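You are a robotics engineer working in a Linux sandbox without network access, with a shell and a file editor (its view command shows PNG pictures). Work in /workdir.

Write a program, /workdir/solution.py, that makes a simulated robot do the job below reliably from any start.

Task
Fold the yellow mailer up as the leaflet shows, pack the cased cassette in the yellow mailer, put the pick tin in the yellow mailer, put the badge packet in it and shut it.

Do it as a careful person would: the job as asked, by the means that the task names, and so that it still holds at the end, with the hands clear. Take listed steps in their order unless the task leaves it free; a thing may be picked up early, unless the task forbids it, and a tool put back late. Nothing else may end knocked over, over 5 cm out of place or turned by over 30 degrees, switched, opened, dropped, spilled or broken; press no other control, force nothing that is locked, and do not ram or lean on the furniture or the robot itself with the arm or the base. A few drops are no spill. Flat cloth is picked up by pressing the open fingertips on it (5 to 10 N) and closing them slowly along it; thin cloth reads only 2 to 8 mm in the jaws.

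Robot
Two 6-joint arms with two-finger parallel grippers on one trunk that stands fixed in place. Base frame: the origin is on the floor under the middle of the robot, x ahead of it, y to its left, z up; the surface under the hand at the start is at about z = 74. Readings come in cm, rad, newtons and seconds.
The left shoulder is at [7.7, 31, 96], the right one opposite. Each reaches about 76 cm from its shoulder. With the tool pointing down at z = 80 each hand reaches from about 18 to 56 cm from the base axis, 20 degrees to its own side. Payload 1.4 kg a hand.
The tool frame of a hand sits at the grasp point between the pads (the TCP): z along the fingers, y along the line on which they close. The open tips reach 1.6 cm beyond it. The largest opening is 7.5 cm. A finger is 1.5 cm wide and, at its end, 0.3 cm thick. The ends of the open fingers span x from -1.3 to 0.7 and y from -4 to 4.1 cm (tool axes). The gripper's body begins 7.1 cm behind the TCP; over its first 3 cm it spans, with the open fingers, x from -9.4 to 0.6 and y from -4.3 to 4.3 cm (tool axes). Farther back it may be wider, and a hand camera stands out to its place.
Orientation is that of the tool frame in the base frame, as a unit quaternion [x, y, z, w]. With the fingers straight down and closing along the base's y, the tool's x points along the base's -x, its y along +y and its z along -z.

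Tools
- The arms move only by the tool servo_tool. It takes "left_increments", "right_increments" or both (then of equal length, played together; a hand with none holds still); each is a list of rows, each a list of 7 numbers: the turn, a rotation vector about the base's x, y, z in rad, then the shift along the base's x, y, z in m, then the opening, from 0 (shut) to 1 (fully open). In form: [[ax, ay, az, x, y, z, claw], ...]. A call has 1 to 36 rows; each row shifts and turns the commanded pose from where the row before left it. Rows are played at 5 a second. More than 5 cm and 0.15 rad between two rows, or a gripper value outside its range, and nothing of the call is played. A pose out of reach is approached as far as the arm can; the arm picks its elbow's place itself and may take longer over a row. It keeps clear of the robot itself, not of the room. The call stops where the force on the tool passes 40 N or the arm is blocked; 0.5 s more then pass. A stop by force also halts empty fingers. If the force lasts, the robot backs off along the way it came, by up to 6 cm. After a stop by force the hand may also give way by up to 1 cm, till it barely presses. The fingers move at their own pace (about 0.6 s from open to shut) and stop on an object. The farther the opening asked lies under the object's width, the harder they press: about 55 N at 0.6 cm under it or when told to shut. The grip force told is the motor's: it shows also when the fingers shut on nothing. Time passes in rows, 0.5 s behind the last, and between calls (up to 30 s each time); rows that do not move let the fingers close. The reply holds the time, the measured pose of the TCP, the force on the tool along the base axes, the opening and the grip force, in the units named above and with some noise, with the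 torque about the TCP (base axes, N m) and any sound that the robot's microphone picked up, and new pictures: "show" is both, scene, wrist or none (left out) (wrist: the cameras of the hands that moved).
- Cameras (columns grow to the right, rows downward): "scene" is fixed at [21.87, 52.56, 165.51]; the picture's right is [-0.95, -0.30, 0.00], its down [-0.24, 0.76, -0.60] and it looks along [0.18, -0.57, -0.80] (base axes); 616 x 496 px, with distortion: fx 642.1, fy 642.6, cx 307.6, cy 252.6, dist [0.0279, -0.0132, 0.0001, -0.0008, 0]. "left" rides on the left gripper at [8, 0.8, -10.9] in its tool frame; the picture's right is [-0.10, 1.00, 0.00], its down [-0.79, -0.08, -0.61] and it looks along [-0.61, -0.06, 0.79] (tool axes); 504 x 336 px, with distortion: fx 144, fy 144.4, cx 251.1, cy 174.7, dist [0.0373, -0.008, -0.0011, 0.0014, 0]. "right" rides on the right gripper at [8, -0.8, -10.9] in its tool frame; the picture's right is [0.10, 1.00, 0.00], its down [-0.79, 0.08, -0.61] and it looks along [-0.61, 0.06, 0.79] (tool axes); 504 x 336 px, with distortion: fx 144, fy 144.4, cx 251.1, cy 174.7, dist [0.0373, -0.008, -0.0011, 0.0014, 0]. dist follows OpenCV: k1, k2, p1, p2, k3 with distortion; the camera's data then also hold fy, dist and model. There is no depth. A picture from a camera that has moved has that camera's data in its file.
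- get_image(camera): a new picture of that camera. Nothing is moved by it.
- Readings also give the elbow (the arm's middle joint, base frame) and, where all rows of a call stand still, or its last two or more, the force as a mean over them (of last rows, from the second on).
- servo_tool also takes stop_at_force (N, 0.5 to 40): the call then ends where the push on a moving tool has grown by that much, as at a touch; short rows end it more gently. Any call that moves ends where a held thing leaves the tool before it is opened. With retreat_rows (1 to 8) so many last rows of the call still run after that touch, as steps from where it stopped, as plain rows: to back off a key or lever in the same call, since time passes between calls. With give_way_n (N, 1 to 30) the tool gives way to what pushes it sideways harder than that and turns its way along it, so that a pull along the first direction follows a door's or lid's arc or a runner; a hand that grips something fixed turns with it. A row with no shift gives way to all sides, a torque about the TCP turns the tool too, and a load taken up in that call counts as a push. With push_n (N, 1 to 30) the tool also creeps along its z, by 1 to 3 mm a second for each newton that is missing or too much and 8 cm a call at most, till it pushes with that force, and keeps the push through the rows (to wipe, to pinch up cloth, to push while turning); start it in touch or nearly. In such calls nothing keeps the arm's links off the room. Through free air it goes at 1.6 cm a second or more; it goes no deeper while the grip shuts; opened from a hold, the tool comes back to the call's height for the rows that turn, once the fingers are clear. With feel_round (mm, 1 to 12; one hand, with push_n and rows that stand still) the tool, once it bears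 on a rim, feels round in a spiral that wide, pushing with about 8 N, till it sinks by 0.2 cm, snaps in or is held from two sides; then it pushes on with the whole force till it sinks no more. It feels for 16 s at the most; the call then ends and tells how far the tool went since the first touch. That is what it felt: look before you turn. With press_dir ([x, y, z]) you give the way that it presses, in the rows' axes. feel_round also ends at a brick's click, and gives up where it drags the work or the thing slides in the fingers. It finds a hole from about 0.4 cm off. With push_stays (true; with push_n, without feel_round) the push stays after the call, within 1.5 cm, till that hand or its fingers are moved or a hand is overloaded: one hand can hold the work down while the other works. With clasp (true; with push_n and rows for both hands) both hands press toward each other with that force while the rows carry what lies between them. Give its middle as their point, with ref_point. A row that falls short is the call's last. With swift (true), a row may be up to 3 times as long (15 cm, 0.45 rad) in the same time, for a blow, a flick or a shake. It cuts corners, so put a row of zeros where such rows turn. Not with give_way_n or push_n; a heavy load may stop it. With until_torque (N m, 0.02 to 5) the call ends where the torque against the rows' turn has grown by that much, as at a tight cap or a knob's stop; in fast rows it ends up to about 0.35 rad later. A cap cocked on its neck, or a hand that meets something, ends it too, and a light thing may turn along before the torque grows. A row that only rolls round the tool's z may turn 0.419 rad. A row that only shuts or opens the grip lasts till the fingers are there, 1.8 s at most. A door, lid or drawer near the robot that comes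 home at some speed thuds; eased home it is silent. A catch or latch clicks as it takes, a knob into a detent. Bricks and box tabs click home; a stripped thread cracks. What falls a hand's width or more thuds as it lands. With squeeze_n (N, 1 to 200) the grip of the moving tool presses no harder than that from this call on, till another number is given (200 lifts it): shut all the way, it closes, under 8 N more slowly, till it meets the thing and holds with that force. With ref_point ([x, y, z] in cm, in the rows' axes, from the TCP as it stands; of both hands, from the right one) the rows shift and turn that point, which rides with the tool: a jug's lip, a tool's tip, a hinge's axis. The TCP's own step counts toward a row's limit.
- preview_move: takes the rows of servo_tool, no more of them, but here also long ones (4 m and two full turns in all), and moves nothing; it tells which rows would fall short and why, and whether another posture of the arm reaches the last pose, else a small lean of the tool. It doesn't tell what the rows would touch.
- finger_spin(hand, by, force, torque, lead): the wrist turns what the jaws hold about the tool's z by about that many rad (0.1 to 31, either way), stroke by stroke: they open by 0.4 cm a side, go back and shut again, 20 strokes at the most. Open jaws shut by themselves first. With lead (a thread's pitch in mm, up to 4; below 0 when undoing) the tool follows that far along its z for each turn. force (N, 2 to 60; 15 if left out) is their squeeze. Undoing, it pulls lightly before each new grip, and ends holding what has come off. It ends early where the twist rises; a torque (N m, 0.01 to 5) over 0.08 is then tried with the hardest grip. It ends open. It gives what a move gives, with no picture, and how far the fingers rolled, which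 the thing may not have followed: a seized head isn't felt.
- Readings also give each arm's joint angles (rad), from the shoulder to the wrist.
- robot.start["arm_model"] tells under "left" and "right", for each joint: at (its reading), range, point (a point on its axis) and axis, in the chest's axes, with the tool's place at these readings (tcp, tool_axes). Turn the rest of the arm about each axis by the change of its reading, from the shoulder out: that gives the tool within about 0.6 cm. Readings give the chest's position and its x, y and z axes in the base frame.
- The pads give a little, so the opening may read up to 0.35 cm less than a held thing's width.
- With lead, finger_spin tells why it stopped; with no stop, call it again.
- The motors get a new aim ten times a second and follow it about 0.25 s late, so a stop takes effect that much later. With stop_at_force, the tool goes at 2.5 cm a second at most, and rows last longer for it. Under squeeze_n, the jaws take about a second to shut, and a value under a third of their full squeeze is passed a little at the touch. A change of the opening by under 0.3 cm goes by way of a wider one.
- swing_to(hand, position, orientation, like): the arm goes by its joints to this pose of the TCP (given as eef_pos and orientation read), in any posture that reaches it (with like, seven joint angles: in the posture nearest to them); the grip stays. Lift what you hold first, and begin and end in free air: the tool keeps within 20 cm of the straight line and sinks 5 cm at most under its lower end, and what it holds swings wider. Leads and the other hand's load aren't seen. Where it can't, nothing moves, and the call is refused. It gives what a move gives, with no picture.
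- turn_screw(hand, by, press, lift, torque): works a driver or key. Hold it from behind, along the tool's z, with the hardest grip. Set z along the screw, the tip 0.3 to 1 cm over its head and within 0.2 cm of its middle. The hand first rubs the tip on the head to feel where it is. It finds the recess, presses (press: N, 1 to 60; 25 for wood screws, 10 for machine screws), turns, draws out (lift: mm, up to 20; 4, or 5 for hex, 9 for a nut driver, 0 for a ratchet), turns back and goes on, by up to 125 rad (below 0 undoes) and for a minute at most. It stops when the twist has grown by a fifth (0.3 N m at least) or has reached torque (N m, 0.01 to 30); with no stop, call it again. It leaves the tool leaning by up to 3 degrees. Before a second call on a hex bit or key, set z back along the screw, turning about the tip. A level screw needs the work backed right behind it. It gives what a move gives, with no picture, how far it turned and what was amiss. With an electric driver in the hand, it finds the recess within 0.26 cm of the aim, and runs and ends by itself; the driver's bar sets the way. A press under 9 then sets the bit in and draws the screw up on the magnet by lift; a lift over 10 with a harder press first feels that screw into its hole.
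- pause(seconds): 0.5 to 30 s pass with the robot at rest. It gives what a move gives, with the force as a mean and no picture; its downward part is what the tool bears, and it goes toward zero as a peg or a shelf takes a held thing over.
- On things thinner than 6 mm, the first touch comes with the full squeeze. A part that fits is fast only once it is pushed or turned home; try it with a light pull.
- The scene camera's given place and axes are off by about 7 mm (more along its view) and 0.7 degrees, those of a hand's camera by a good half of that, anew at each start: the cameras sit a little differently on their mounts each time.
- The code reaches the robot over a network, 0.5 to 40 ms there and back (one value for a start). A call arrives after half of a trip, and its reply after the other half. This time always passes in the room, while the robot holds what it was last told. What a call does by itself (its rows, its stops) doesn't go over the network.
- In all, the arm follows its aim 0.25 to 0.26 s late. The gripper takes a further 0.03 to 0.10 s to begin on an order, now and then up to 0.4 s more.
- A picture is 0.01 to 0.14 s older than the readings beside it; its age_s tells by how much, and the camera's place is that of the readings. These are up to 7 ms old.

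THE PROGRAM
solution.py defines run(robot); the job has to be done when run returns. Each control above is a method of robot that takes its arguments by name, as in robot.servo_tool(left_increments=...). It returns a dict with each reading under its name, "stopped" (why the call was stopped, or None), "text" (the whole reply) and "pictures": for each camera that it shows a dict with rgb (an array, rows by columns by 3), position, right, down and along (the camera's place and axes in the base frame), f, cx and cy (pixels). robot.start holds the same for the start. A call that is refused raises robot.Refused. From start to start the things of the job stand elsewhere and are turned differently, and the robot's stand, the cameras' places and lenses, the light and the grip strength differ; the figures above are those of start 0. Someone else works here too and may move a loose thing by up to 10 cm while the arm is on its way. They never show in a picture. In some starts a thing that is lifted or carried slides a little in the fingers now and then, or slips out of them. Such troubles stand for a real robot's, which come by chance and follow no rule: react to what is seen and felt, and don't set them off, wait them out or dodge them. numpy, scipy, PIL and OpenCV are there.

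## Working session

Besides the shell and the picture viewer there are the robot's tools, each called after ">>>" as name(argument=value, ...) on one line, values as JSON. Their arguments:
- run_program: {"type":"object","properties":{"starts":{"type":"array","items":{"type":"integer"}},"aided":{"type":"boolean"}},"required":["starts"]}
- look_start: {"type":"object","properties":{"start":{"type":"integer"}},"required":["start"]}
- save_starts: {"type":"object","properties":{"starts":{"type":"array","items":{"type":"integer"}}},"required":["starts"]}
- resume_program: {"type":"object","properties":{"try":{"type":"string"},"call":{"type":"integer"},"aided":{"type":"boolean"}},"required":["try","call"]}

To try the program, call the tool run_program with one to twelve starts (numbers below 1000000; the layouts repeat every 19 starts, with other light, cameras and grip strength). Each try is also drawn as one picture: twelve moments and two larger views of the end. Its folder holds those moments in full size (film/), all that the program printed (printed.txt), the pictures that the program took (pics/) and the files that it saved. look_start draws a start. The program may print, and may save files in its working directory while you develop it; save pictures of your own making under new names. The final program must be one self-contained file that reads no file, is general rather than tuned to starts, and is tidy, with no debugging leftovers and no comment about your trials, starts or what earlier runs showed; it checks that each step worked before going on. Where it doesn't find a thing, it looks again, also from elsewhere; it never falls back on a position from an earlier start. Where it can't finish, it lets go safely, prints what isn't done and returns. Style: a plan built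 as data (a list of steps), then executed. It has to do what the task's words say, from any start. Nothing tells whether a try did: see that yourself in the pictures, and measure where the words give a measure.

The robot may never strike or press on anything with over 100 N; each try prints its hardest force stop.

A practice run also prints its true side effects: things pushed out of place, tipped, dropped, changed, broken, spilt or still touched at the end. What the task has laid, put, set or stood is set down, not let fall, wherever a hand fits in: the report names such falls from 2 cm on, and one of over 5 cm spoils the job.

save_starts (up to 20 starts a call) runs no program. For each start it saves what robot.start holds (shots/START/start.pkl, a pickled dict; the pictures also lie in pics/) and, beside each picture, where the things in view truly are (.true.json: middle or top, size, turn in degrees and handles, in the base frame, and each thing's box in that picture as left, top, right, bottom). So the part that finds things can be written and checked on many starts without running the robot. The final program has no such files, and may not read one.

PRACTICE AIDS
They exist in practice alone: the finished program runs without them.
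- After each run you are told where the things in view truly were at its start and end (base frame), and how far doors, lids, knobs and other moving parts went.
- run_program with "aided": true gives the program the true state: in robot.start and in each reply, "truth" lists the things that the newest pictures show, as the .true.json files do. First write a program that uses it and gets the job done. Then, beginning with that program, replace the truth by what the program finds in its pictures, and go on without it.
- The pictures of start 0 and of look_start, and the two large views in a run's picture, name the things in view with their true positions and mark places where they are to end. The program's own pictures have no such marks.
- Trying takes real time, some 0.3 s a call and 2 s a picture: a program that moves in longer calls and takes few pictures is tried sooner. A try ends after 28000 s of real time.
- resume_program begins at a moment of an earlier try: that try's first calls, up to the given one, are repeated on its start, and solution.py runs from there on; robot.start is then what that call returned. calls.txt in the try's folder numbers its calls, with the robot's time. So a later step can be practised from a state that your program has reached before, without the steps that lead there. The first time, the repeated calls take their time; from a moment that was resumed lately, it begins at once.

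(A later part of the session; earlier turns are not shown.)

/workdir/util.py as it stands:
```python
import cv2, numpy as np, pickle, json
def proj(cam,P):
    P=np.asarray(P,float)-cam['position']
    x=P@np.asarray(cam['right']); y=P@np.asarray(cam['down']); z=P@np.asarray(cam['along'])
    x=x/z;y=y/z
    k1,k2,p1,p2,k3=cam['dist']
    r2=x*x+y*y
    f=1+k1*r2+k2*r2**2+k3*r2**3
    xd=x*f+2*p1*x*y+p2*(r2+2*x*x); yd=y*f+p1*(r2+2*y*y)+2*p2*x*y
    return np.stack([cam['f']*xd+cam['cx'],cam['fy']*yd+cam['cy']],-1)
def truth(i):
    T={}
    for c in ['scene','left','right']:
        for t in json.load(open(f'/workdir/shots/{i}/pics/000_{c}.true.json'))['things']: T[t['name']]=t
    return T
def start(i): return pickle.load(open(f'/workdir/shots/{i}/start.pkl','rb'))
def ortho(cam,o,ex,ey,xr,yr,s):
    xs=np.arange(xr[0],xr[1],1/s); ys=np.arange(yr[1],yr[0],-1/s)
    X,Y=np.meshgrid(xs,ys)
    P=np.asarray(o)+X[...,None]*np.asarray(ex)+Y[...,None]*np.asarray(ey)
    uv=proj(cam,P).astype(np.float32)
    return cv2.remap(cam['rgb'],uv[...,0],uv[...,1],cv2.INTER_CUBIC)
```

View /workdir/v/a.png

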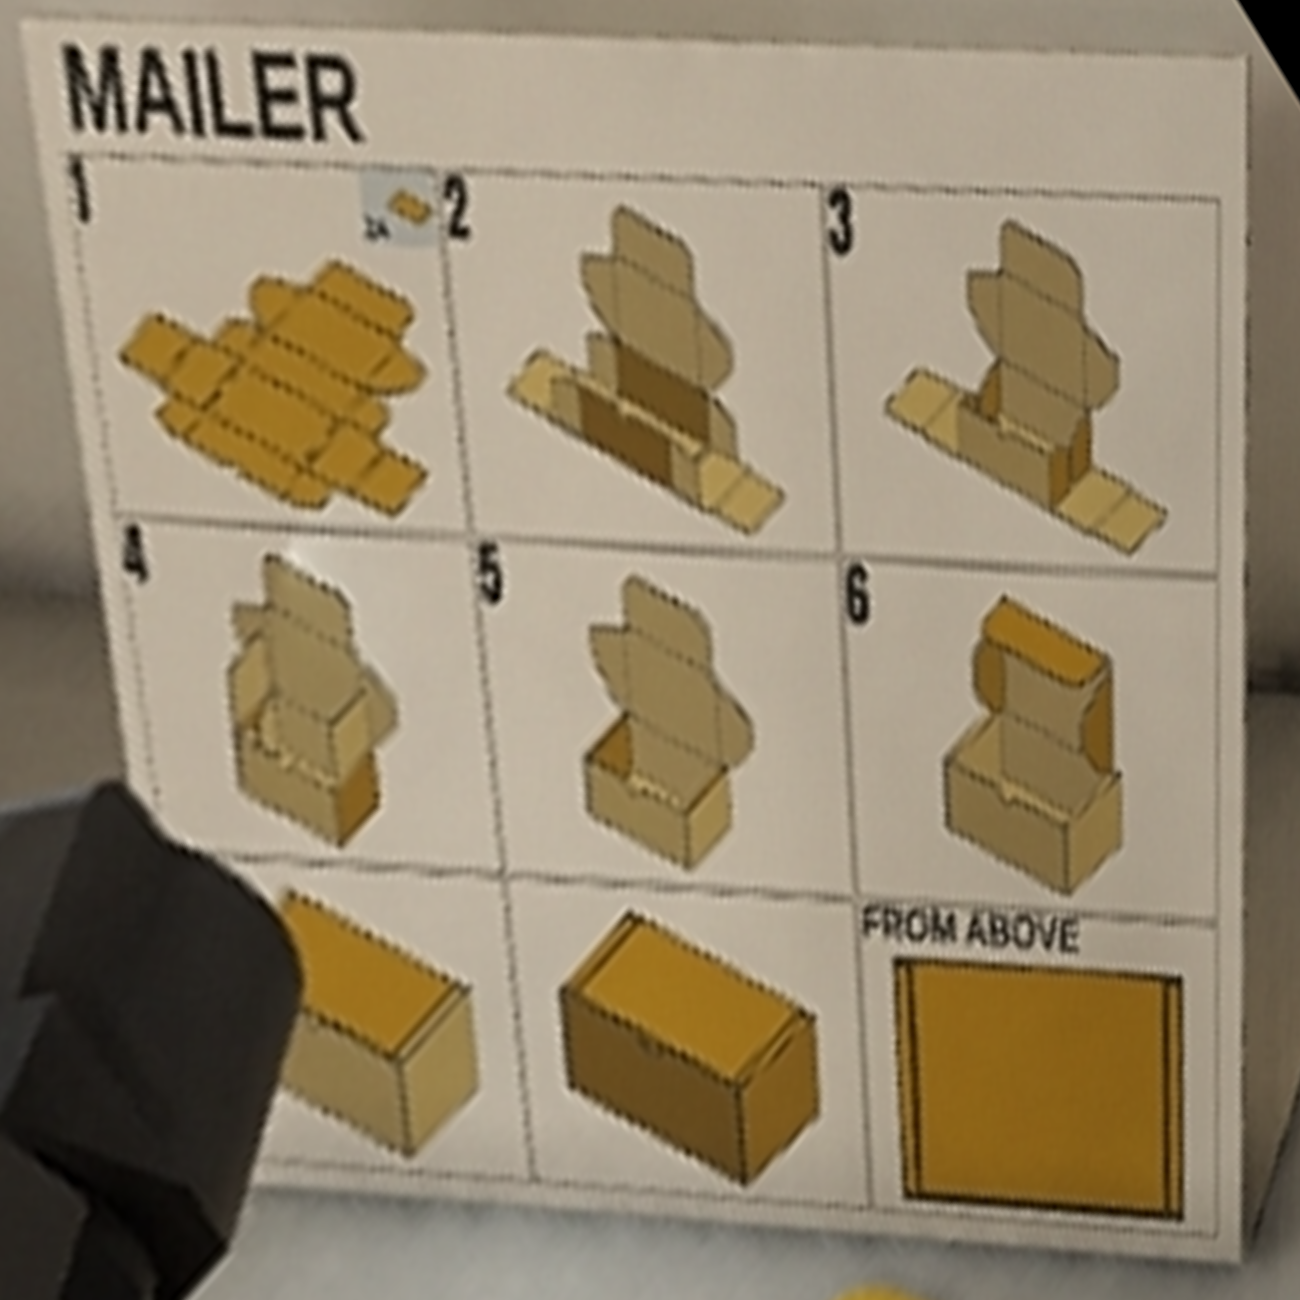

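View /workdir/v/c.png

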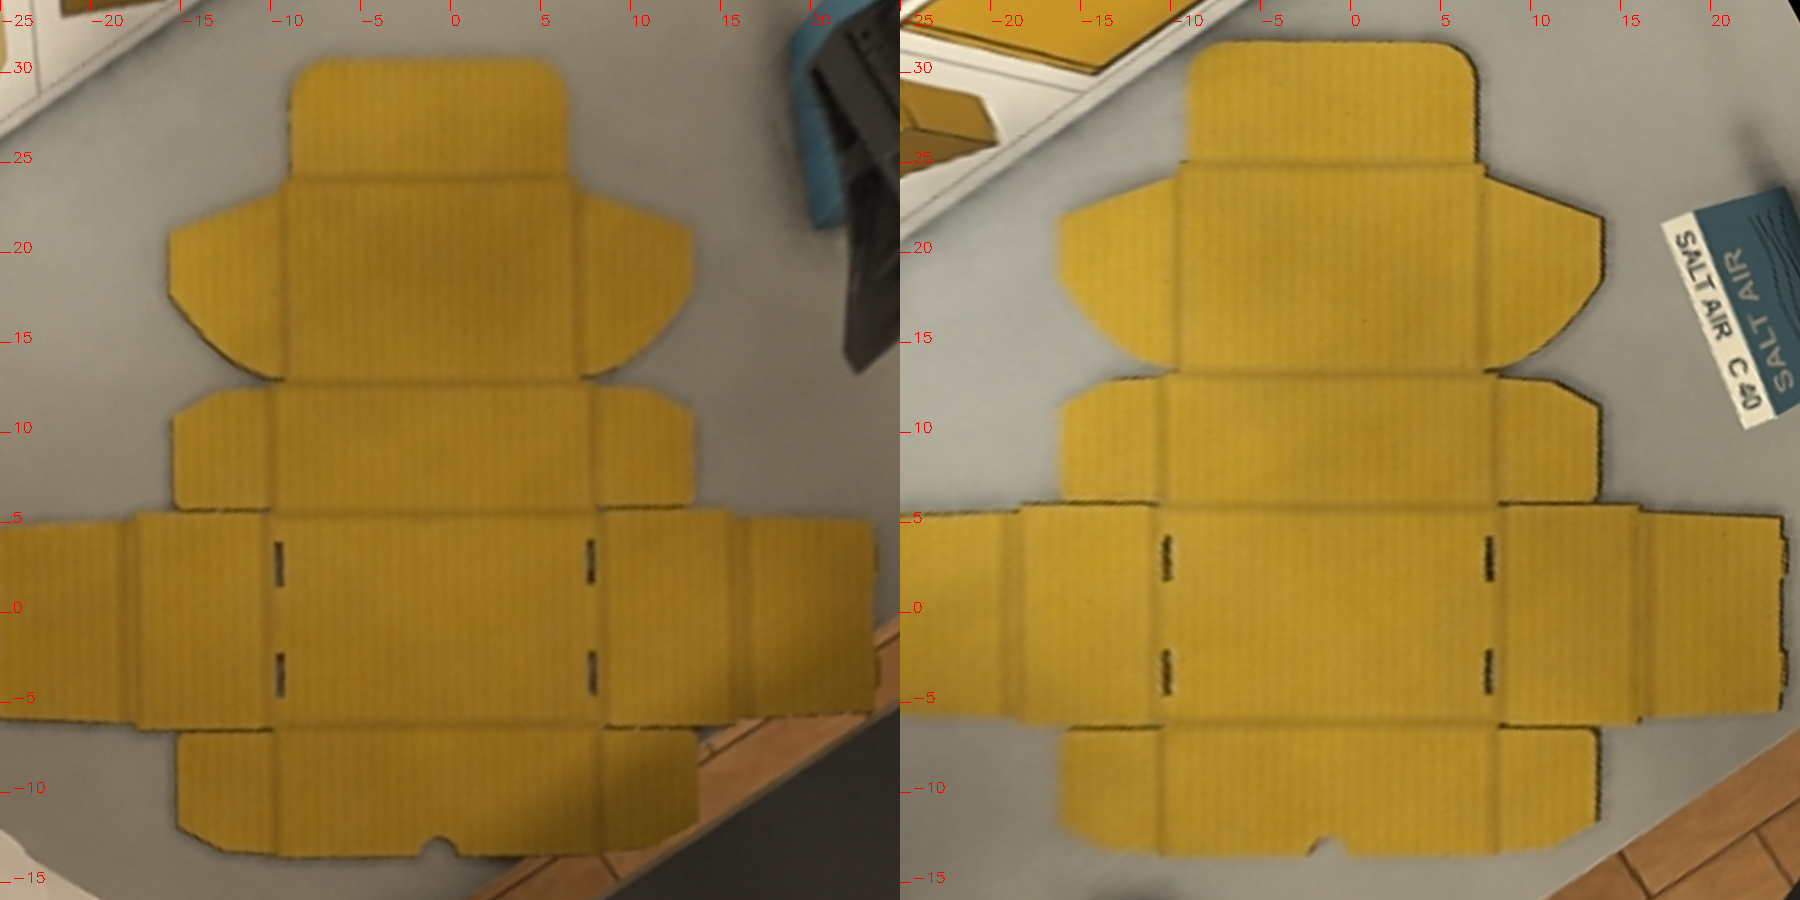

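```bash
cd /workdir; cat > solution.py <<'E'
import numpy as np, json
def run(robot):
    print([k for k in robot.start])
    print(json.dumps(robot.start['truth']))
    print([a for a in dir(robot) if not a.startswith('_')])
    r=robot.servo_tool(left_increments=[[0,0,0,0.01,-0.035,-0.005,1]]*10,right_increments=[[0,0,0,0.0,-0.02,0.0,1]]*10,show='both')
    print(r['text'])
    print(json.dumps(r['truth']))
    r=robot.preview_move(left_increments=[[0,0,0,0.5,0,0,1]])
    print(r)
E
```

```text
(no output)
```

>>> run_program(starts=[0], aided=true)

```text
start 0: the program ran to its end; ended at 3 s after 2 calls; force stops 0; side effects: none; picture: runs/002_start0/film.png
truly, at the start (base frame, cm): yellow mailer middle [33.8, -5.7, 74.1], turned -123.0 degrees; cased cassette middle [44.9, -38.7, 77.4], turned -26.0 degrees; yellow mailer inside top [34.1, -5.9, 74.3], turned -123.0 degrees; pick tin middle [66.3, 20.4, 74.8], turned -179.0 degrees; badge packet middle [56.6, 25.4, 74.8], turned 176.0 degrees; yellow mailer right outer wall middle [26.8, -16.7, 74.1], turned to -0.0 degrees (shut 90.0, open 0.0); yellow mailer right wall top middle [24.6, -20.0, 74.1], turned to 0.0 degrees (shut 90.0, open 0.0); yellow mailer right back ear middle [35.4, -20.6, 74.1], turned to 0.0 degrees (shut 90.0, open 0.0); yellow mailer right front ear middle [19.6, -10.5, 74.1], turned to -0.0 degrees (shut 90.0, open 0.0); yellow mailer right inner wall middle [22.5, -23.3, 74.1], turned to 0.0 degrees (shut 90.0, open 0.0); yellow plug middle [27.4, 41.8, 74.6], turned 0.0 degrees; red plug middle [24.4, 42.1, 74.6], turned 0.0 degrees; yellow mailer back wall middle [41.8, -10.9, 74.1], turned to -0.0 degrees (shut 90.0, open 0.0); blue plug middle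 [30.4, 37.7, 74.6], turned 0.0 degrees; yellow mailer front wall middle [25.8, -0.6, 74.1], turned to -0.0 degrees (shut 90.0, open 0.0); purple plug middle [33.4, 36.1, 74.6], turned 0.0 degrees
truly, at the end (base frame, cm): yellow mailer middle [33.8, -5.7, 74.1], turned -123.0 degrees; cased cassette middle [44.9, -38.7, 77.4], turned -26.0 degrees; yellow mailer inside top [34.1, -5.9, 74.3], turned -123.0 degrees; pick tin middle [66.3, 20.4, 74.8], turned -179.0 degrees; badge packet middle [56.6, 25.4, 74.8], turned 176.0 degrees; yellow mailer left front ear middle [32.1, 9.1, 74.1], turned to -0.0 degrees (shut 90.0, open 0.0); yellow mailer left outer wall middle [40.8, 5.2, 74.1], turned to -0.0 degrees (shut 90.0, open 0.0); yellow mailer left wall top middle [42.9, 8.6, 74.1], turned to 0.0 degrees (shut 90.0, open 0.0); yellow mailer left inner wall middle [45.1, 11.9, 74.1], turned to 0.0 degrees (shut 90.0, open 0.0); yellow mailer front wall middle [25.8, -0.6, 74.1], turned to -0.0 degrees (shut 90.0, open 0.0); yellow mailer left back ear middle [48.0, -1.0, 74.1], turned to 0.0 degrees (shut 90.0, open 0.0); yellow mailer right inner wall middle [22.5, -23.3, 74.1], turned to 0.0 degrees (shut 90.0, open 0.0); yellow mailer right back ear middle [35.4, -20.6, 74.1], turned to 0.0 degrees (shut 90.0, open 0.0); yellow mailer right wall top middle [24.6, -20.0, 74.1], turned to 0.0 degrees (shut 90.0, open 0.0); yellow mailer right lid wing middle [43.8, -25.1, 74.1], turned to 0.0 degrees (shut 90.0, open 0.0); yellow mailer back wall middle [41.8, -10.9, 74.1], turned to -0.0 degrees (shut 90.0, open 0.0)
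truly, parts that move: yellow mailer right outer wall turns from 90 (shut) to 0 (open) degrees: -0 at the start, -0 to -0 on the way, -0 at the end; yellow mailer right wall top turns from 90 (shut) to 0 (open) degrees: 0 at the start, 0 to 0 on the way, 0 at the end; yellow mailer right back ear turns from 90 (shut) to 0 (open) degrees: 0 at the start, 0 to 0 on the way, 0 at the end; yellow mailer right front ear turns from 90 (shut) to 0 (open) degrees: -0 at the start, -0 to -0 on the way, -0 at the end; yellow mailer right inner wall turns from 90 (shut) to 0 (open) degrees: 0 at the start, 0 to 0 on the way, 0 at the end; yellow mailer back wall turns from 90 (shut) to 0 (open) degrees: -0 at the start, -0 to -0 on the way, -0 at the end; yellow mailer front wall turns from 90 (shut) to 0 (open) degrees: -0 at the start, -0 to -0 on the way, -0 at the end; yellow mailer left front ear turns from 90 (shut) to 0 (open) degrees: -0 at the start, -0 to -0 on the way, -0 at the end
in', 'centre': [66.3, 20.4, 74.8], 'size': [7.1, 4.7, 1.6], 'yaw': -179.0, 'tilt': 0, 'foot_top_z': [74.0, 75.6]}, {'name': 'badge packet', 'centre': [56.6, 25.4, 74.8], 'size': [7.0, 5.0, 1.6], 'yaw': 176.0, 'tilt': 0, 'foot_top_z': [74.0, 75.6]}, {'name': 'yellow mailer left front ear', 'centre': [32.1, 9.1, 74.1], 'handles': [[33.6, 10.7, 74.1]], 'moves': 'turns', 'axis': [0.84, -0.54, 0.0], 'pivot': [30.5, 7.0, 74.1], 'now': -0.0, 'shut_open': [90.0, 0.0]}, {'name': 'yellow mailer left outer wall', 'centre': [40.8, 5.2, 74.1], 'moves': 'turns', 'axis': [0.84, -0.54, 0.0], 'pivot': [38.8, 2.1, 74.1], 'now': -0.0, 'shut_open': [90.0, 0.0]}, {'name': 'yellow mailer left wall top', 'centre': [42.9, 8.6, 74.1], 'moves': 'turns', 'axis': [0.84, -0.54, 0.0], 'pivot': [42.7, 8.3, 74.1], 'now': 0.0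, 'shut_open': [90.0, 0.0]}, {'name': 'yellow mailer left inner wall', 'centre': [45.1, 11.9, 74.1], 'handles': [[46.6, 14.3, 74.1]], 'moves': 'turns', 'axis': [0.84, -0.54, 0.0], 'pivot': [43.1, 8.8, 74.1], 'now': 0.0, 'shut_open': [90.0, 0.0]}, {'name': 'yellow mailer front wall', 'centre': [25.8, -0.6, 74.1], 'moves': 'turns', 'axis': [0.54, 0.84, 0.0], 'pivot': [28.8, -2.5, 74.1], 'now': -0.0, 'shut_open': [90.0, 0.0]}, {'name': 'yellow mailer left back ear', 'centre': [48.0, -1.0, 74.1], 'handles': [[48.8, 0.9, 74.1]], 'moves': 'turns', 'axis': [0.84, -0.54, 0.0], 'pivot': [46.7, -3.4, 74.1], 'now': 0.0, 'shut_open': [90.0, 0.0]}, {'name': 'yellow mailer right inner wall', 'centre': [22.5, -23.3, 74.1], 'handles': [[21.0, -25.7, 74.1]], 'moves': 'turns', 'axis': [-0.84, 0.54, 0.0], 'pivot': [24.4, -20.3, 74.1], 'now': 0.0, 'shut_open': [90.0, 0.0]}, {'name': 'yellow mailer right back ear', 'centre': [35.4, -20.6, 74.1], 'handles': [[34.0, -22.1, 74.1]], 'moves': 'turns', 'axis': [-0.84, 0.54, 0.0], 'pivot': [37.0, -18.5, 74.1], 'now': 0.0, 'shut_open': [90.0, 0.0]}, {'name': 'yellow mailer right wall top', 'centre': [24.6, -20.0, 74.1], 'moves': 'turns', 'axis': [-0.84, 0.54, 0.0], 'pivot': [24.8, -19.7, 74.1], 'now': 0.0, 'shut_open': [90.0, 0.0]}, {'name': 'yellow mailer right lid wing', 'centre': [43.8, -25.1, 74.1], 'handles': [[43.2, -28.2, 74.1]], 'moves': 'turns', 'axis': [-0.84, 0.54, 0.0], 'pivot': [45.2, -22.8, 74.1], 'now': 0.0, 'shut_open': [90.0, 0.0]}, {'name': 'yellow mailer back wall', 'centre': [41.8, -10.9, 74.1], 'moves': 'turns', 'axis': [-0.54, -0.84, 0.0], 'pivot': [38.7, -8.9, 74.1], 'now': -0.0, 'shut_open': [90.0, 0.0]}], 'pictures': {}}
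```

```bash
cd /workdir; ls -R runs; cut -c1-1500 runs/002_start0/printed.txt; cat runs/002_start0/calls.txt; python3 -c "
from util import *
acc={}
for i in range(19):
    T=truth(i); m=T['yellow mailer']; y=np.radians(m['yaw'])
    R=np.array([[np.cos(y),np.sin(y),0],[-np.sin(y),np.cos(y),0],[0,0,1]])
    for n,t in T.items():
        if 'pivot' in t:
            acc.setdefault(n,[]).append(np.r_[R@(np.array(t['pivot'])-m['centre']),R@(np.array(t['centre'])-m['centre']),R@t['axis'], R@(np.array(t.get('handles',[t['centre']])[0])-m['centre'])])
np.set_printoptions(precision=2,suppress=True,linewidth=200)
for n in sorted(acc): print(n,len(acc[n]),np.mean(acc[n],0))
"
```

```text
runs:
002_start0

runs/002_start0:
calls.txt
film
film.png
pics
printed.txt
solution.py

runs/002_start0/film:
00_0s.png
01_0s.png
02_0s.png
03_3s.png
04_3s.png
05_3s.png
06_3s.png
07_3s.png
08_3s.png
09_3s.png
10_3s.png
11_3s.png

runs/002_start0/pics:
000_left.json
000_left.png
000_right.json
000_right.png
000_scene.json
000_scene.png
001_left.json
001_left.png
001_right.json
001_right.png
001_scene.json
001_scene.png
['stopped', 'text', 'time_s', 'left_eef_pos', 'left_orientation', 'left_force', 'left_moment', 'left_gripper_width', 'left_grasp_force', 'left_joint angles', 'left_elbow', 'right_eef_pos', 'right_orientation', 'right_force', 'right_moment', 'right_gripper_width', 'right_grasp_force', 'right_joint angles', 'right_elbow', 'chest position', 'chest axes', 'truth', 'pictures', 'arm_model']
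[{"name": "yellow mailer", "centre": [33.8, -5.7, 74.1], "size": [18.6, 11.8, 0.3], "yaw": -123.0, "tilt": 0, "foot_top_z": [74.0, 74.3]}, {"name": "cased cassette", "centre": [44.9, -38.7, 77.4], "size": [10.9, 6.9, 1.7], "yaw": -26.0, "tilt": 90, "foot_top_z": [74.0, 80.9]}, {"name": "yellow mailer inside", "top": [34.1, -5.9, 74.3], "size": [14.2, 9.1], "yaw": -123.0}, {"name": "pick tin", "centre": [66.3, 20.4, 74.8], "size": [7.1, 4.7, 1.6], "yaw": -179.0, "tilt": 0, "foot_top_z": [74.0, 75.6]}, {"name": "badge packet", "centre": [56.6, 25.4, 74.8], "size": [7.0, 5.0, 1.6], "yaw": 176.0, "tilt": 0, "foot_top_z": [74.0, 75.6]}, {"name": "yellow mailer right outer wall", "centre": [26.8, -16.7, 74.1], "moves": "turns", "axis": [-0.84, 0.54, 0.0], "pivot": [28.7, -13.6, 74.1], "now": -0.0, "shut_open": [90.0, 0.0]}, {"name": "yellow mailer right wall top", "centre": [24.6, -20.0, 74.1], "moves": "turns", "axis": [-0.84, 0.54, 0.0], "pivot": [24.8, -19.7, 74.1], "now": 0.0, "shut_open": [90.0, 0.0]}, {"name": "yellow mailer right back ear", "centre": [35.4, -20.6, 74.1], "handles": [[34.0, -22.1, 74.1]], "moves": "turns", "axis": [-0.84, 0.54, 0.0], "pivot": [37.0, -18.5, 74.1], "now": 0.0, "shut_open": [90.0, 0.0]}, {"name": "yellow mailer right front ear", "centre": [19.6, -10.5, 74.1], "handles": [[18.8, -12.4, 74.1]], "moves": "turns", "axis": [-0.84, 0.54, 0.0], "pivot": [20.8, -8.1, 74.1], "now": -0.0, "shut_open": [90.0, 0.0]}, {"name": "yellow mailer right inner wall
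['Refused', 'start']
time_s: 2.6
left_eef_pos: [36.7, 10.39, 97.01]
left_orientation: [0.0, 1.0, 0.003, 0.0]
left_force: [-5.5, 3.1, -3.3]
left_moment: [-0.1, -0.02, -0.07]
left_gripper_width: 7.48
left_grasp_force: 0.1
left_joint angles: [0.511, 0.524, 0.0, 1.201, 1.421, 1.576, 0.513]
left_elbow: [19.01, 22.51, 118.82]
right_eef_pos: [29.71, -35.07, 99.43]
right_orientation: [0.002, 1.0, -0.003, -0.002]
right_force: [-3.5, 1.7, -1.7]
right_moment: [-0.11, -0.01, -0.04]
right_gripper_width: 7.49
right_grasp_force: 0.0
right_joint angles: [-0.175, 0.054, 0.0, 1.714, 1.375, 1.578, -0.171]
right_elbow: [9.27, -30.51, 122.4]
left joints allow a turn about the tool's z of: [2.618, -1.571]
right joints allow a turn about the tool's z of: [2.269, -1.92]
chest position: [0.0, -0.01, 95.99]
chest axes: [[1.0, 0.0, 0.0], [0.0, 1.0, 0.0], [0.0, 0.0, 1.0]]
[{"name": "yellow mailer", "centre": [33.8, -5.7, 74.1], "size": [18.6, 11.8, 0.3], "yaw": -123.0, "tilt": 0, "foot_top_z": [74.0, 74.3]}, {"name": "cased cassette", "centre": [44.9, -38.7, 77.4], "size": [10.9, 6.9, 1.7], "yaw": -26.0, "tilt": 90, "foot_top_z": [74.0, 80.9]}, {"name": "yellow mailer inside", "top": [34.1, -5.9, 74.3], "size": [14.2, 9.1], "yaw": -123.0}, {"name": "pick tin", "centre": [66.3, 20.4, 74.8], "size": [7.1, 4.7, 1.6], "yaw": -179.0, "tilt": 0, "foot_top_z": [74.0, 75.6]}, {"name": "badge packet", "centre": [56.6, 25.4, 74.8], "size": [7.0, 5.0, 1.6], "yaw": 176.0, "tilt": 0, "foot_top_z": [74.0, 75.6]}, {"name": "yellow mailer left front ear", "centre": [32.1, 9.1, 74.1], "handles": [[33.6, 10.7, 74.1]], "moves": "turns", "axis": [0.84, -0.54, 0.0], "pivot": [30.5, 7.0, 74.1], "now": -0.0, "shut_open": [90.0, 0.0]}, {"name": "yellow mailer left outer wall", "centre": [40.8, 5.2, 74.1], "moves": "turns",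 "axis": [0.84, -0.54, 0.0], "pivot": [38.8, 2.1, 74.1], "now": -0.0, "shut_open": [90.0, 0.0]}, {"name": "yellow mailer left wall top", "centre": [42.9, 8.6, 74.1], "moves": "turns", "axis": [0.84, -0.54, 0.0], "pivot": [42.7, 8.3, 74.1], "now": 0.0, "shut_open": [90.0, 0.0]}, {"name": "yellow mailer left inner wall", "centre": [45.1, 11.9, 74.1], "handles": [[46.6, 14.3, 74.1]], "moves": "turns", "axis": [0.84, -0.54, 0.0], "pivot": [43.1, 8.8, 74.1], "now": 0.0, "shut_open": [90.0, 0.0]}, {"name": "yellow mailer front wall", "centre": [25.8, -0.6
{'stopped': None, 'text': 'left hand would fall short: row 1 (row 1: joint 4 at its end (1 is at the shoulder); short by 46.0 cm and 0.0 rad; no clear posture reaches the last pose from here)', 'left hand would fall short': 'row 1 (row 1: joint 4 at its end (1 is at the shoulder); short by 46.0 cm and 0.0 rad; no clear posture reaches the last pose from here)', 'truth': [{'name': 'yellow mailer', 'centre': [33.8, -5.7, 74.1], 'size': [18.6, 11.8, 0.3], 'yaw': -123.0, 'tilt': 0, 'foot_top_z': [74.0, 74.3]}, {'name': 'cased cassette', 'centre': [44.9, -38.7, 77.4], 'size': [10.9, 6.9, 1.7], 'yaw': -26.0, 'tilt': 90, 'foot_top_z': [74.0, 80.9]}, {'name': 'yellow mailer inside', 'top': [34.1, -5.9, 74.3], 'size': [14.2, 9.1], 'yaw': -123.0}, {'name': 'pick tin', 'centre': [66.3, 20.4, 74.8], 'size': [7.1, 4.7, 1.6], 'yaw': -179.0, 'tilt': 0, 'foot_top_z': [74.0, 75.6]}, {'name': 'badge packet', 'centre': [56.6, 25.4, 74.8], 'size': [7.0, 5.0, 1.6], 'yaw': 176.0, 'tilt': 0, 'foot_top_z': [74.0, 75.6]}, {'name': 'yellow mailer left front ear', 'centre': [32.1, 9.1, 74.1], 'handles': [[33.6, 10.7, 74.1]], 'moves': 'turns', 'axis': [0.84, -0.54, 0.0], 'pivot': [30.5, 7.0, 74.1], 'now': -0.0, 'shut_open': [90.0, 0.0]}, {'name': 'yellow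 mailer left outer wall', 'centre': [40.8, 5.2, 74.1], 'moves': 'turns', 'axis': [0.84, -0.54, 0.0], 'pivot': [38.8, 2.1, 74.1], 'now': -0.0, 'shut_open': [90.0, 0.0]}, {'name': 'yellow mailer left wall top', 'centre': [42.9, 8.6, 74.1], 'moves': 'turns'
1 2.6 s servo_tool
2 2.7 s preview_move
yellow mailer back wall 12 [ 0.    5.89  0.    0.03  9.56  0.    1.   -0.    0.    0.03  9.56  0.  ]
yellow mailer front wall 14 [-0.   -5.91  0.   -0.   -9.52  0.   -1.   -0.    0.   -0.   -9.52  0.  ]
yellow mailer left back ear 8 [ -9.     9.63   0.   -11.68   9.42   0.     0.     1.     0.   -13.7    9.03   0.  ]
yellow mailer left front ear 12 [ -9.01  -9.63   0.   -11.67  -9.42   0.     0.     1.     0.   -13.71  -9.05   0.  ]
yellow mailer left inner wall 10 [-17.33   0.     0.   -20.94  -0.     0.     0.     1.     0.   -23.74   0.01   0.  ]
yellow mailer left lid wing 3 [ -8.14  18.86   0.   -10.87  18.99   0.     0.01   1.     0.   -13.75  20.14   0.  ]
yellow mailer left outer wall 12 [ -9.34   0.     0.   -13.01  -0.02   0.     0.     1.     0.   -13.01  -0.02   0.  ]
yellow mailer left wall top 12 [-16.63   0.     0.   -17.03   0.01   0.     0.     1.     0.   -17.03   0.01   0.  ]
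yellow mailer lid 2 [-0.02 13.2   0.    0.02 18.97  0.    1.   -0.    0.    0.02 18.97  0.  ]
yellow mailer right back ear 18 [ 8.99  9.61  0.   11.64  9.4   0.    0.   -1.    0.   13.69  9.03  0.  ]
yellow mailer right front ear 17 [ 8.99 -9.62  0.   11.65 -9.41  0.    0.   -1.    0.   13.69 -9.03  0.  ]
yellow mailer right inner wall 17 [17.31  0.01  0.   20.9   0.02  0.    0.   -1.    0.   23.72  0.    0.  ]
yellow mailer right lid wing 4 [ 8.21 18.79  0.   10.94 18.92  0.    0.   -1.    0.   13.79 20.07  0.  ]
yellow mailer right outer wall 18 [ 9.31 -0.    0.   13.   -0.01  0.    0.   -1.    0.   13.   -0.01  0.  ]
yellow mailer right wall top 18 [16.63  0.    0.   16.99  0.    0.    0.   -1.    0.   16.99  0.    0.  ]
```

View /workdir/runs/002_start0/film.png

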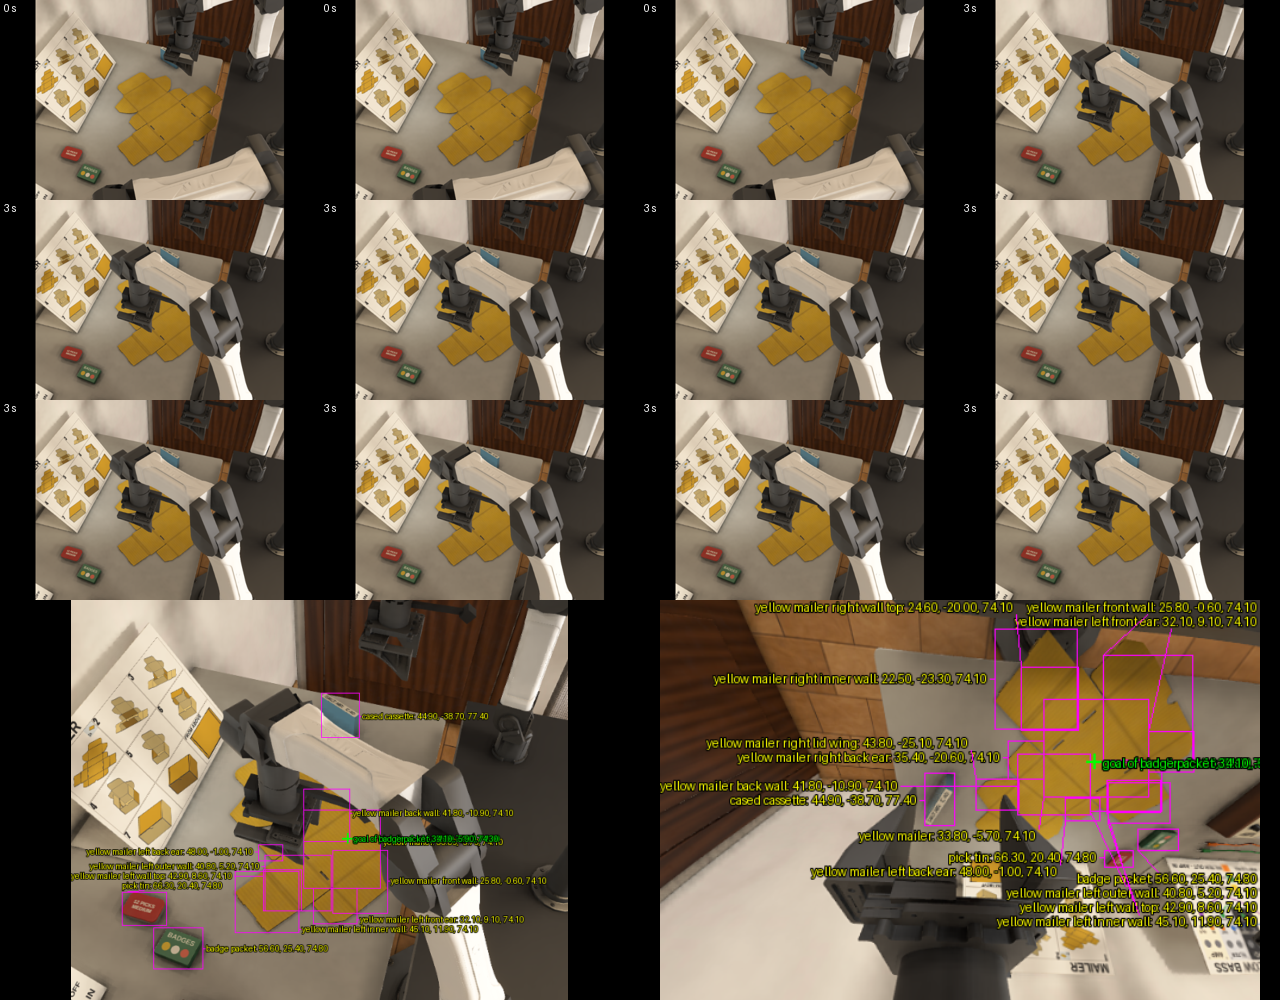

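```bash
cd /workdir; python3 -m pip list 2>/dev/null | head -40; which gcc g++ cc; cat > tmpl.py <<'E'
from util import *
s=20
ims=[];
for i in [0,2,3,4,5,7,8,11,12,14,15,16,17,1,6]:
    T=truth(i); d=start(i); m=T['yellow mailer']; y=np.radians(m['yaw'])
    ex=np.array([np.cos(y),np.sin(y),0]); ey=np.array([-np.sin(y),np.cos(y),0])
    o=np.array(m['centre']);o[2]=74.3
    a=ortho(d['pictures']['scene'],o,ex,ey,(-28,28),(-17,35),s)
    ims.append(a)
def yel(a):
    a=a.astype(np.float32); return np.clip(((a[...,0]+a[...,1])/2-a[...,2])/(a.sum(-1)/3+20),0,1)
# nominal outline
half=[(0,-12.2),(0.7,-12.5),(1.1,-13.15),(12,-13.0),(14.35,-11.8),(14.35,-6.2),(9.3,-6.2),(9.3,-5.9),(16.63,-5.9),(16.63,-5.6),(24.2,-5.4),(24.2,5.4),(16.63,5.6),(16.63,5.9),(9.3,5.9),(9.3,6.2),(14.35,6.2),(14.35,11.8),(12,13),(8.4,13.2),(10.5,13.8),(13,16),(14.6,18.3),(14.6,21.7),(8.3,24),(8.3,24.7),(7.8,24.7),(7.8,30),(7.2,31),(6,31.4),(0,31.4)]
P=np.array(half+[(-x,y) for x,y in half[::-1]])
M=np.zeros(ims[0].shape[:2],np.uint8)
cv2.fillPoly(M,[np.round(np.c_[(P[:,0]+28)*s,(35-P[:,1])*s]*16).astype(np.int32)],255,cv2.LINE_AA,4)
M=cv2.GaussianBlur(M.astype(np.float32)/255,(0,0),3)
out=[];W=[]
for a in ims:
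    y=yel(a); H=np.eye(3,dtype=np.float32)
    g=a.astype(np.float32).mean(-1)
    ok=cv2.erode(((g>70)).astype(np.uint8),np.ones((3,3)))
    ok=cv2.morphologyEx(ok,cv2.MORPH_CLOSE,np.ones((21,21))); ok=cv2.erode(ok,np.ones((21,21)))
    near=(cv2.dilate(M,np.ones((41,41)))>0.5).astype(np.uint8)
    try:
        for b in (15,5):
            cc,H=cv2.findTransformECC(cv2.GaussianBlur(M,(0,0),b),cv2.GaussianBlur(y,(0,0),b),H,cv2.MOTION_HOMOGRAPHY,(3,60,1e-5),ok*near,1)
    except Exception as e: print('fail'); continue
    print(cc)
    if cc<0.95: continue
    w=cv2.warpPerspective(a,H,M.shape[::-1],flags=cv2.INTER_CUBIC|cv2.WARP_INVERSE_MAP).astype(np.float32)
    w*=150/np.median(w[M>0.9][:,0])
    out+= [w,w[:,::-1]]
A=np.median(np.array(out),0)
A=np.clip((A-30)*1.7,0,255).astype(np.uint8)[...,::-1].copy()
A=cv2.resize(A[:,24*s:],None,fx=1.6,fy=1.6,interpolation=cv2.INTER_CUBIC); S=s*1.6
for k in range(-4,28):
    x=int((k+4)*S); cv2.line(A,(x,0),(x,A.shape[0] if k%5==0 else 12),(255,0,0)); cv2.putText(A,str(k),(x,25),0,.4,(0,0,255))
for k in range(-16,35):
    y=int((35-k)*S); cv2.line(A,(0,y),(A.shape[1] if k%5==0 else 12,y),(255,0,0)); cv2.putText(A,str(k),(14,y),0,.4,(0,0,255))
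cv2.imwrite('v/a.png',A)
E
python3 tmpl.py
```

```text
0.9646439105671679
0.9875138038621952
0.9874799418537544
0.9745154087658922
0.9759363633139128
0.9796454016883055
0.9807665668973483
0.9745624627877042
0.9663011249683816
0.9656519231372591
0.9776150150536973
0.9844954890478212
0.8236655703246931
0.9076701869849266
0.9819095198075168which: no gcc in (/usr/local/sbin:/usr/local/bin:/usr/sbin:/usr/bin:/sbin:/bin)
which: no g++ in (/usr/local/sbin:/usr/local/bin:/usr/sbin:/usr/bin:/sbin:/bin)
which: no cc in (/usr/local/sbin:/usr/local/bin:/usr/sbin:/usr/bin:/sbin:/bin)
```

View /workdir/v/a.png

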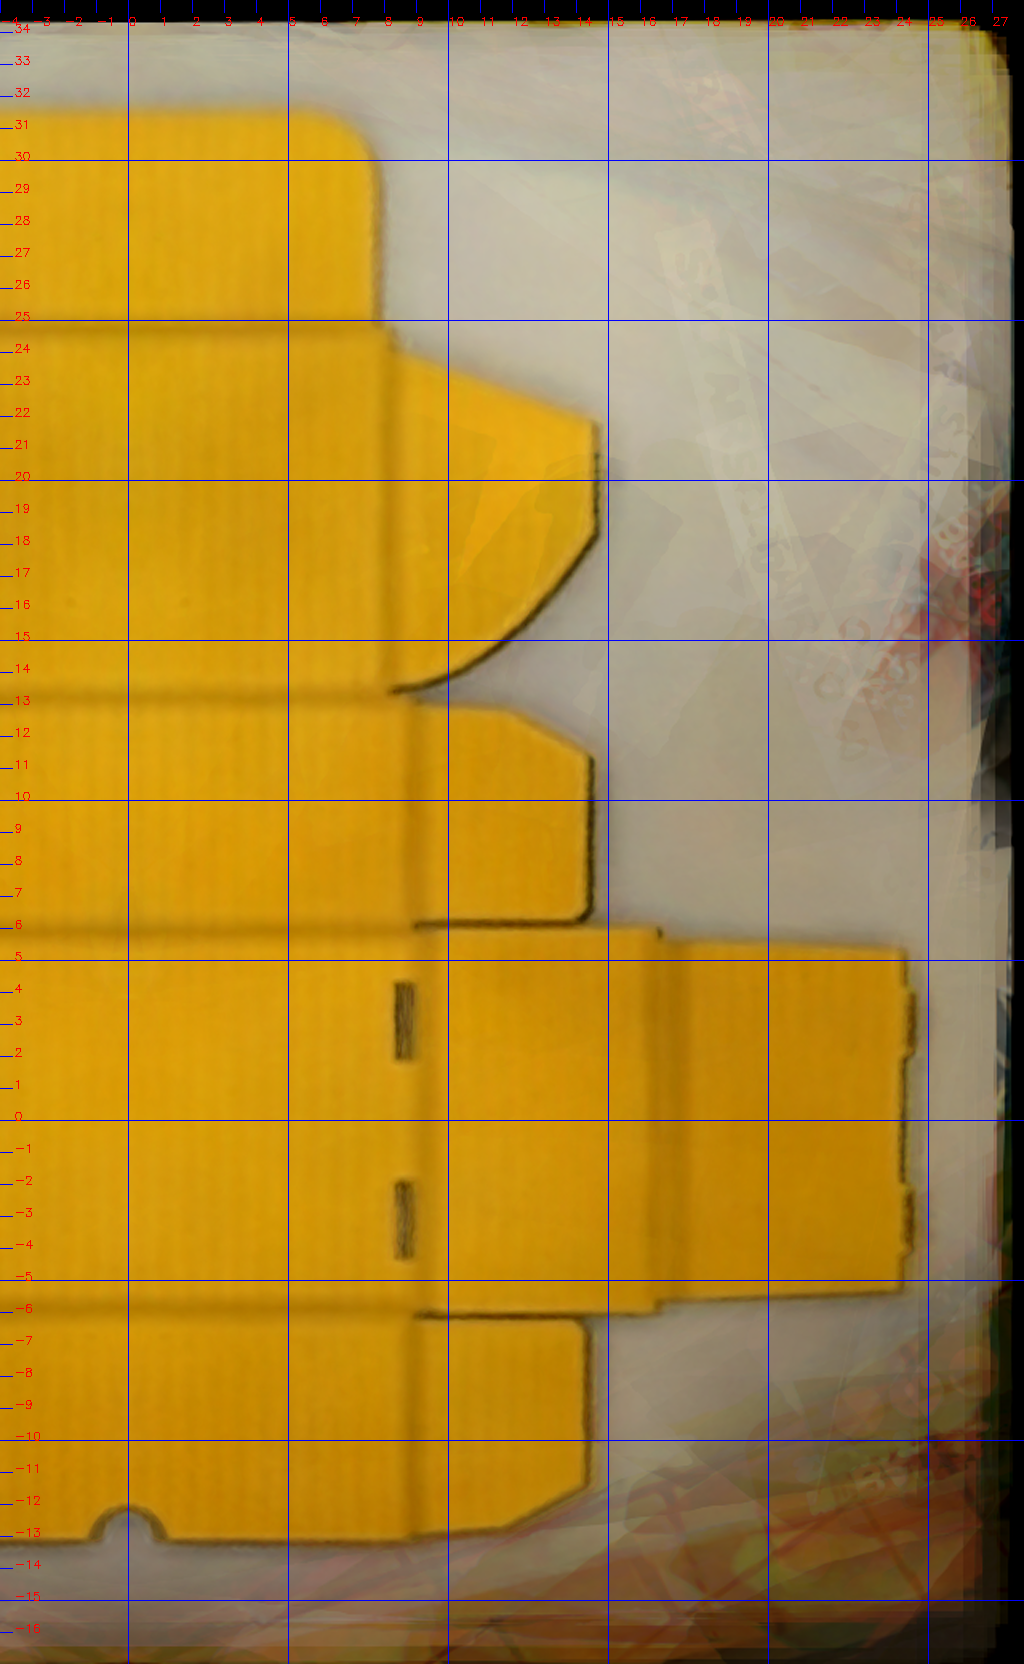

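```bash
cd /workdir; cat > fit0.py <<'E'
from util import *
from scipy.spatial.transform import Rotation as Rot
from scipy.ndimage import map_coordinates
np.set_printoptions(precision=2,suppress=True,linewidth=200)
half=[(0,-12.1),(0.55,-12.25),(0.95,-12.6),(1.1,-13.15),(9,-13.15),(11.9,-12.8),(14.35,-11.4),(14.35,-6.1),(16.63,-6.0),(16.63,-5.65),(24.25,-5.35),(24.25,-4.1),(24.55,-4.1),(24.55,-2.1),(24.25,-2.1),(24.25,2.1),(24.55,2.1),(24.55,4.1),(24.25,4.1),(24.25,5.35),(16.63,5.65),(16.63,6.0),(14.35,6.1),(14.35,11.4),(11.9,12.8),(9,13.0),(8.3,13.3),(9.5,13.7),(10.7,14.3),(12,15.3),(13.3,16.7),(14.6,18.3),(14.6,21.75),(8.3,24.1),(8.3,24.75),(7.85,24.75),(7.8,29.5),(7.5,30.5),(6.8,31.2),(5.8,31.55),(0,31.55)]
P=np.array(half+[(-x,y) for x,y in half[::-1]][1:-1])
pts=[];tan=[]
for a,b in zip(P,np.roll(P,-1,0)):
    L=np.linalg.norm(b-a)
    if L<1: continue
    n=int(L/0.5)
    for t in (np.arange(n)+.5)/n: pts.append(a+(b-a)*t); tan.append((b-a)/L)
pts=np.c_[pts,np.zeros(len(pts))];tan=np.c_[tan,np.zeros(len(pts))]
def yel(a):
    a=a.astype(np.float32); return (a[...,1]-a[...,2])/(a.sum(-1)+30)
def moved(cam,p):
    R=Rot.from_rotvec(p[3:]).as_matrix(); c=dict(cam)
    c['position']=np.array(cam['position'])+p[:3]
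    for k in ('right','down','along'): c[k]=R@cam[k]
    return c
def fit(cam,m):
    y=np.radians(m['yaw']); R=Rot.from_rotvec([0,0,y]).as_matrix(); o=np.array(m['centre']);o[2]=74.25
    W=pts@R.T+o; Tn=tan@R.T; N=np.cross(Tn,[0,0,1])
    Y=cv2.GaussianBlur(yel(cam['rgb']),(0,0),0.7); G=cam['rgb'].astype(np.float32).max(-1)
    p=np.zeros(6)
    for rng in (20,15,10,6,4,3,3,3):
        c=moved(cam,p); uv=proj(c,W); t=proj(c,W+0.05*Tn)-uv; n=np.c_[t[:,1],-t[:,0]]; n/=np.linalg.norm(n,axis=1)[:,None]
        n*=np.sign(((proj(c,W+0.05*N)-uv)*n).sum(1))[:,None]
        s=np.arange(-rng-2,rng+2.01,.5)
        Q=uv[:,None]+s[None,:,None]*n[:,None]
        v=map_coordinates(Y,[Q[...,1],Q[...,0]],order=1,cval=np.nan); g=map_coordinates(G,[Q[...,1],Q[...,0]],order=1)
        d=v[:,:-4]-v[:,4:]; d=np.nan_to_num(d); k=np.clip(d.argmax(1),1,d.shape[1]-2); i=np.arange(len(k))
        a,b,cc=d[i,k-1],d[i,k],d[i,k+1]; off=s[k+2]+0.5*np.clip(0.5*(a-cc)/(a-2*b+cc-1e-9),-1,1)
        ok=(b>0.06)&(g[i,np.minimum(k+7,len(s)-1)]>90)&(((W-c['position'])@c['along'])>3)
        if ok.sum()<40: return None
        tgt=uv+off[:,None]*n
        for it in range(4):
            f=lambda p:((proj(moved(cam,p),W[ok])-tgt[ok])*n[ok]).sum(1)
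            r=f(p); J=np.stack([(f(p+1e-4*e)-r)/1e-4 for e in np.eye(6)],1); w=1/(1+(r/(rng/5))**2)
            Pr=np.diag([1,1,1,400,400,400.])*0.3
            p=p-np.linalg.solve(J.T@(J*w[:,None])+Pr,J.T@(w*r)+Pr@p)
    return p,ok.sum(),np.median(np.abs(r))
if __name__=='__main__':
  for i in range(19):
    T=truth(i); d=start(i)
    for c in ('scene','left','right'):
        cam=d['pictures'][c]; r=fit(cam,T['yellow mailer'])
        if r is None or r[1]<150: continue
        p=r[0]; ex=''
        if c!='scene':
            tcp=np.array(d[c+'_eef_pos']); ex=Rot.from_rotvec(p[3:]).apply(tcp-cam['position'])+cam['position']+p[:3]-tcp
        print(i,c,p[:3],np.degrees(p[3:]),r[1],round(r[2],2),ex)
E
python3 fit0.py
```

```text
0 scene [-1.7  -0.36 -1.08] [-0.4  -1.06 -0.35] 306 0.24 
0 left [-0.49 -0.02 -0.6 ] [ 1.17 -2.5   0.44] 233 0.16 [-0.02  0.26 -0.25]
0 right [-0.91  0.53  0.04] [-0.29 -1.35 -1.5 ] 245 0.19 [-0.64  0.26  0.23]
1 scene [-0.64  0.51  0.38] [ 0.47  0.24 -0.43] 249 0.2 
1 left [0.1  0.31 0.72] [1.2  2.26 1.14] 247 0.13 [-0.32  0.7   0.39]
1 right [-0.82  0.31  0.2 ] [ 4.75 -0.69 -0.36] 223 0.13 [-0.68  1.16  0.37]
2 scene [ 0.37 -0.66  0.91] [-0.69  0.09 -0.72] 276 0.2 
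2 left [-1.77 -0.05  0.02] [-0.03 -4.25 -0.08] 243 0.14 [-0.98 -0.07  0.65]
2 right [-0.26 -0.45  0.39] [-0.58 -0.23  3.24] 222 0.16 [-0.28 -0.11  0.41]
3 scene [-0.44 -0.26  1.11] [ 1.06 -0.69  0.6 ] 226 0.13 
3 left [-0.73 -0.48 -0.09] [-0.02 -0.64  2.47] 197 0.18 [-0.57 -0.13 -0.  ]
3 right [-0.37  1.11  0.01] [ 1.13 -1.11 -4.27] 206 0.15 [-0.11  0.71  0.18]
4 scene [-0.23  0.74  1.01] [-0.66  0.59  0.82] 249 0.19 
4 left [-0.38 -0.21 -0.06] [ 2.93 -1.36 -0.71] 215 0.16 [-0.13  0.25  0.1 ]
4 right [-0.88 -0.52  1.13] [-2.12  1.65  1.81] 211 0.15 [-1.21 -0.67  0.88]
5 scene [ 0.02  1.41 -0.44] [0.1  0.27 0.48] 314 0.24 
5 left [-0.03 -0.98  0.3 ] [ 0.38 -1.14  1.39] 270 0.17 [ 0.2  -0.71  0.46]
5 right [-0.33  0.41  0.19] [-0.08  0.61 -0.98] 282 0.18 [-0.43  0.26  0.1 ]
6 scene [-1.53 -0.96  0.03] [0.74 0.05 0.9 ] 249 0.26 
6 left [-1.71 -0.84 -0.69] [-2.74 -4.63  1.43] 266 0.12 [-0.82 -1.15  0.01]
6 right [-0.32 -0.86  0.66] [0.14 1.46 3.94] 272 0.18 [-0.67 -0.29  0.46]
7 scene [0.97 1.3  0.34] [-0.93  0.94  0.5 ] 330 0.38 
7 left [-1.17 -0.48 -0.02] [-3.6  -2.31 -1.49] 261 0.12 [-0.77 -1.37  0.38]
7 right [-0.79  0.58  1.14] [ 0.82 -2.6   0.24] 258 0.09 [-0.33  0.77  1.53]
8 scene [-0.7  -1.23  1.2 ] [0.66 0.55 0.49] 215 0.22 
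8 left [1.22 0.25 0.61] [ 1.96  3.98 -1.32] 237 0.14 [0.44 0.45 0.04]
8 right [0.19 0.15 0.63] [-0.7   0.43  1.77] 212 0.15 [0.09 0.26 0.56]
9 scene [-1.36  1.9   0.71] [-1.32 -0.09 -0.96] 288 0.15 
9 left [-0.72 -0.03  0.41] [ 1.77 -1.19 -1.96] 269 0.16 [-0.52  0.03  0.56]
9 right [0.16 0.89 0.55] [ 0.31 -0.44 -5.  ] 282 0.18 [0.29 0.23 0.62]
10 scene [-0.   -0.92  2.29] [0.87 0.77 0.35] 236 0.18 
10 left [-0.13 -0.25  0.41] [ 1.13 -0.21 -0.24] 254 0.21 [-0.09 -0.07  0.42]
10 right [-0.12 -1.09  0.17] [-2.89  1.16  4.14] 206 0.24 [-0.41 -1.06 -0.04]
11 scene [-0.63 -1.32 -0.11] [ 0.83 -0.46 -0.16] 245 0.22 
11 left [-0.67 -0.61  0.04] [-1.15 -2.52 -0.09] 265 0.12 [-0.19 -0.84  0.42]
11 right [-1.36  0.02  0.18] [ 0.47 -2.56  1.18] 275 0.14 [-0.91  0.28  0.56]
12 scene [0.66 2.75 1.63] [-1.5   0.34  0.38] 262 0.2 
12 left [-1.17 -0.02  1.19] [ 0.66 -0.53  0.25] 260 0.19 [-1.06  0.14  1.25]
12 right [-0.2   0.81 -0.21] [-2.37 -0.41 -2.2 ] 276 0.18 [-0.11  0.05 -0.17]
13 scene [ 0.09 -0.97 -0.22] [0.62 0.05 0.84] 163 0.24 
13 left [-1.22 -0.63 -0.16] [ 0.42 -2.87  2.62] 218 0.15 [-0.66 -0.17  0.25]
13 right [-0.97  0.27  0.1 ] [-1.45 -2.45  0.07] 215 0.15 [-0.52  0.01  0.43]
14 scene [-1.35 -1.5   0.07] [ 1.02 -0.61  0.35] 329 0.19 
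14 right [-0.09  0.   -0.03] [-0.16  0.5   0.3 ] 267 0.11 [-0.19  0.01 -0.1 ]
15 scene [ 0.07  1.6  -0.27] [-0.66 -0.18 -0.2 ] 231 0.24 
15 left [-1.03  0.07  0.05] [ 2.05 -3.28 -0.9 ] 228 0.17 [-0.42  0.33  0.5 ]
15 right [-0.53  0.26  0.22] [-1.73 -0.75  2.97] 284 0.16 [-0.43  0.36  0.3 ]
16 scene [-0.13  3.68  1.1 ] [-0.33  0.31 -0.05] 290 0.17 
16 left [0.32 0.03 0.58] [-0.43  2.44  0.33] 201 0.13 [-0.14 -0.    0.25]
16 right [-0.4   0.3   0.79] [ 1.26  0.59 -0.36] 250 0.13 [-0.5   0.49  0.73]
17 scene [ 0.13 -1.8  -0.66] [ 0.32 -0.09  0.38] 199 0.27 
17 left [-0.01 -0.13  0.45] [ 1.05 -0.77  4.23] 202 0.25 [0.17 0.67 0.55]
17 right [-0.22  0.44 -0.3 ] [-1.25 -1.65 -2.26] 222 0.2 [ 0.11 -0.12 -0.08]
18 scene [-1.41  0.62  2.19] [-0.8  -0.87  0.32] 235 0.2 
18 left [ 0.35 -0.82  1.65] [0.06 1.4  1.52] 174 0.12 [ 0.09 -0.61  1.46]
18 right [-0.78 -0.09 -1.08] [ 0.69 -4.41  1.89] 218 0.16 [-0.    0.31 -0.42]
```

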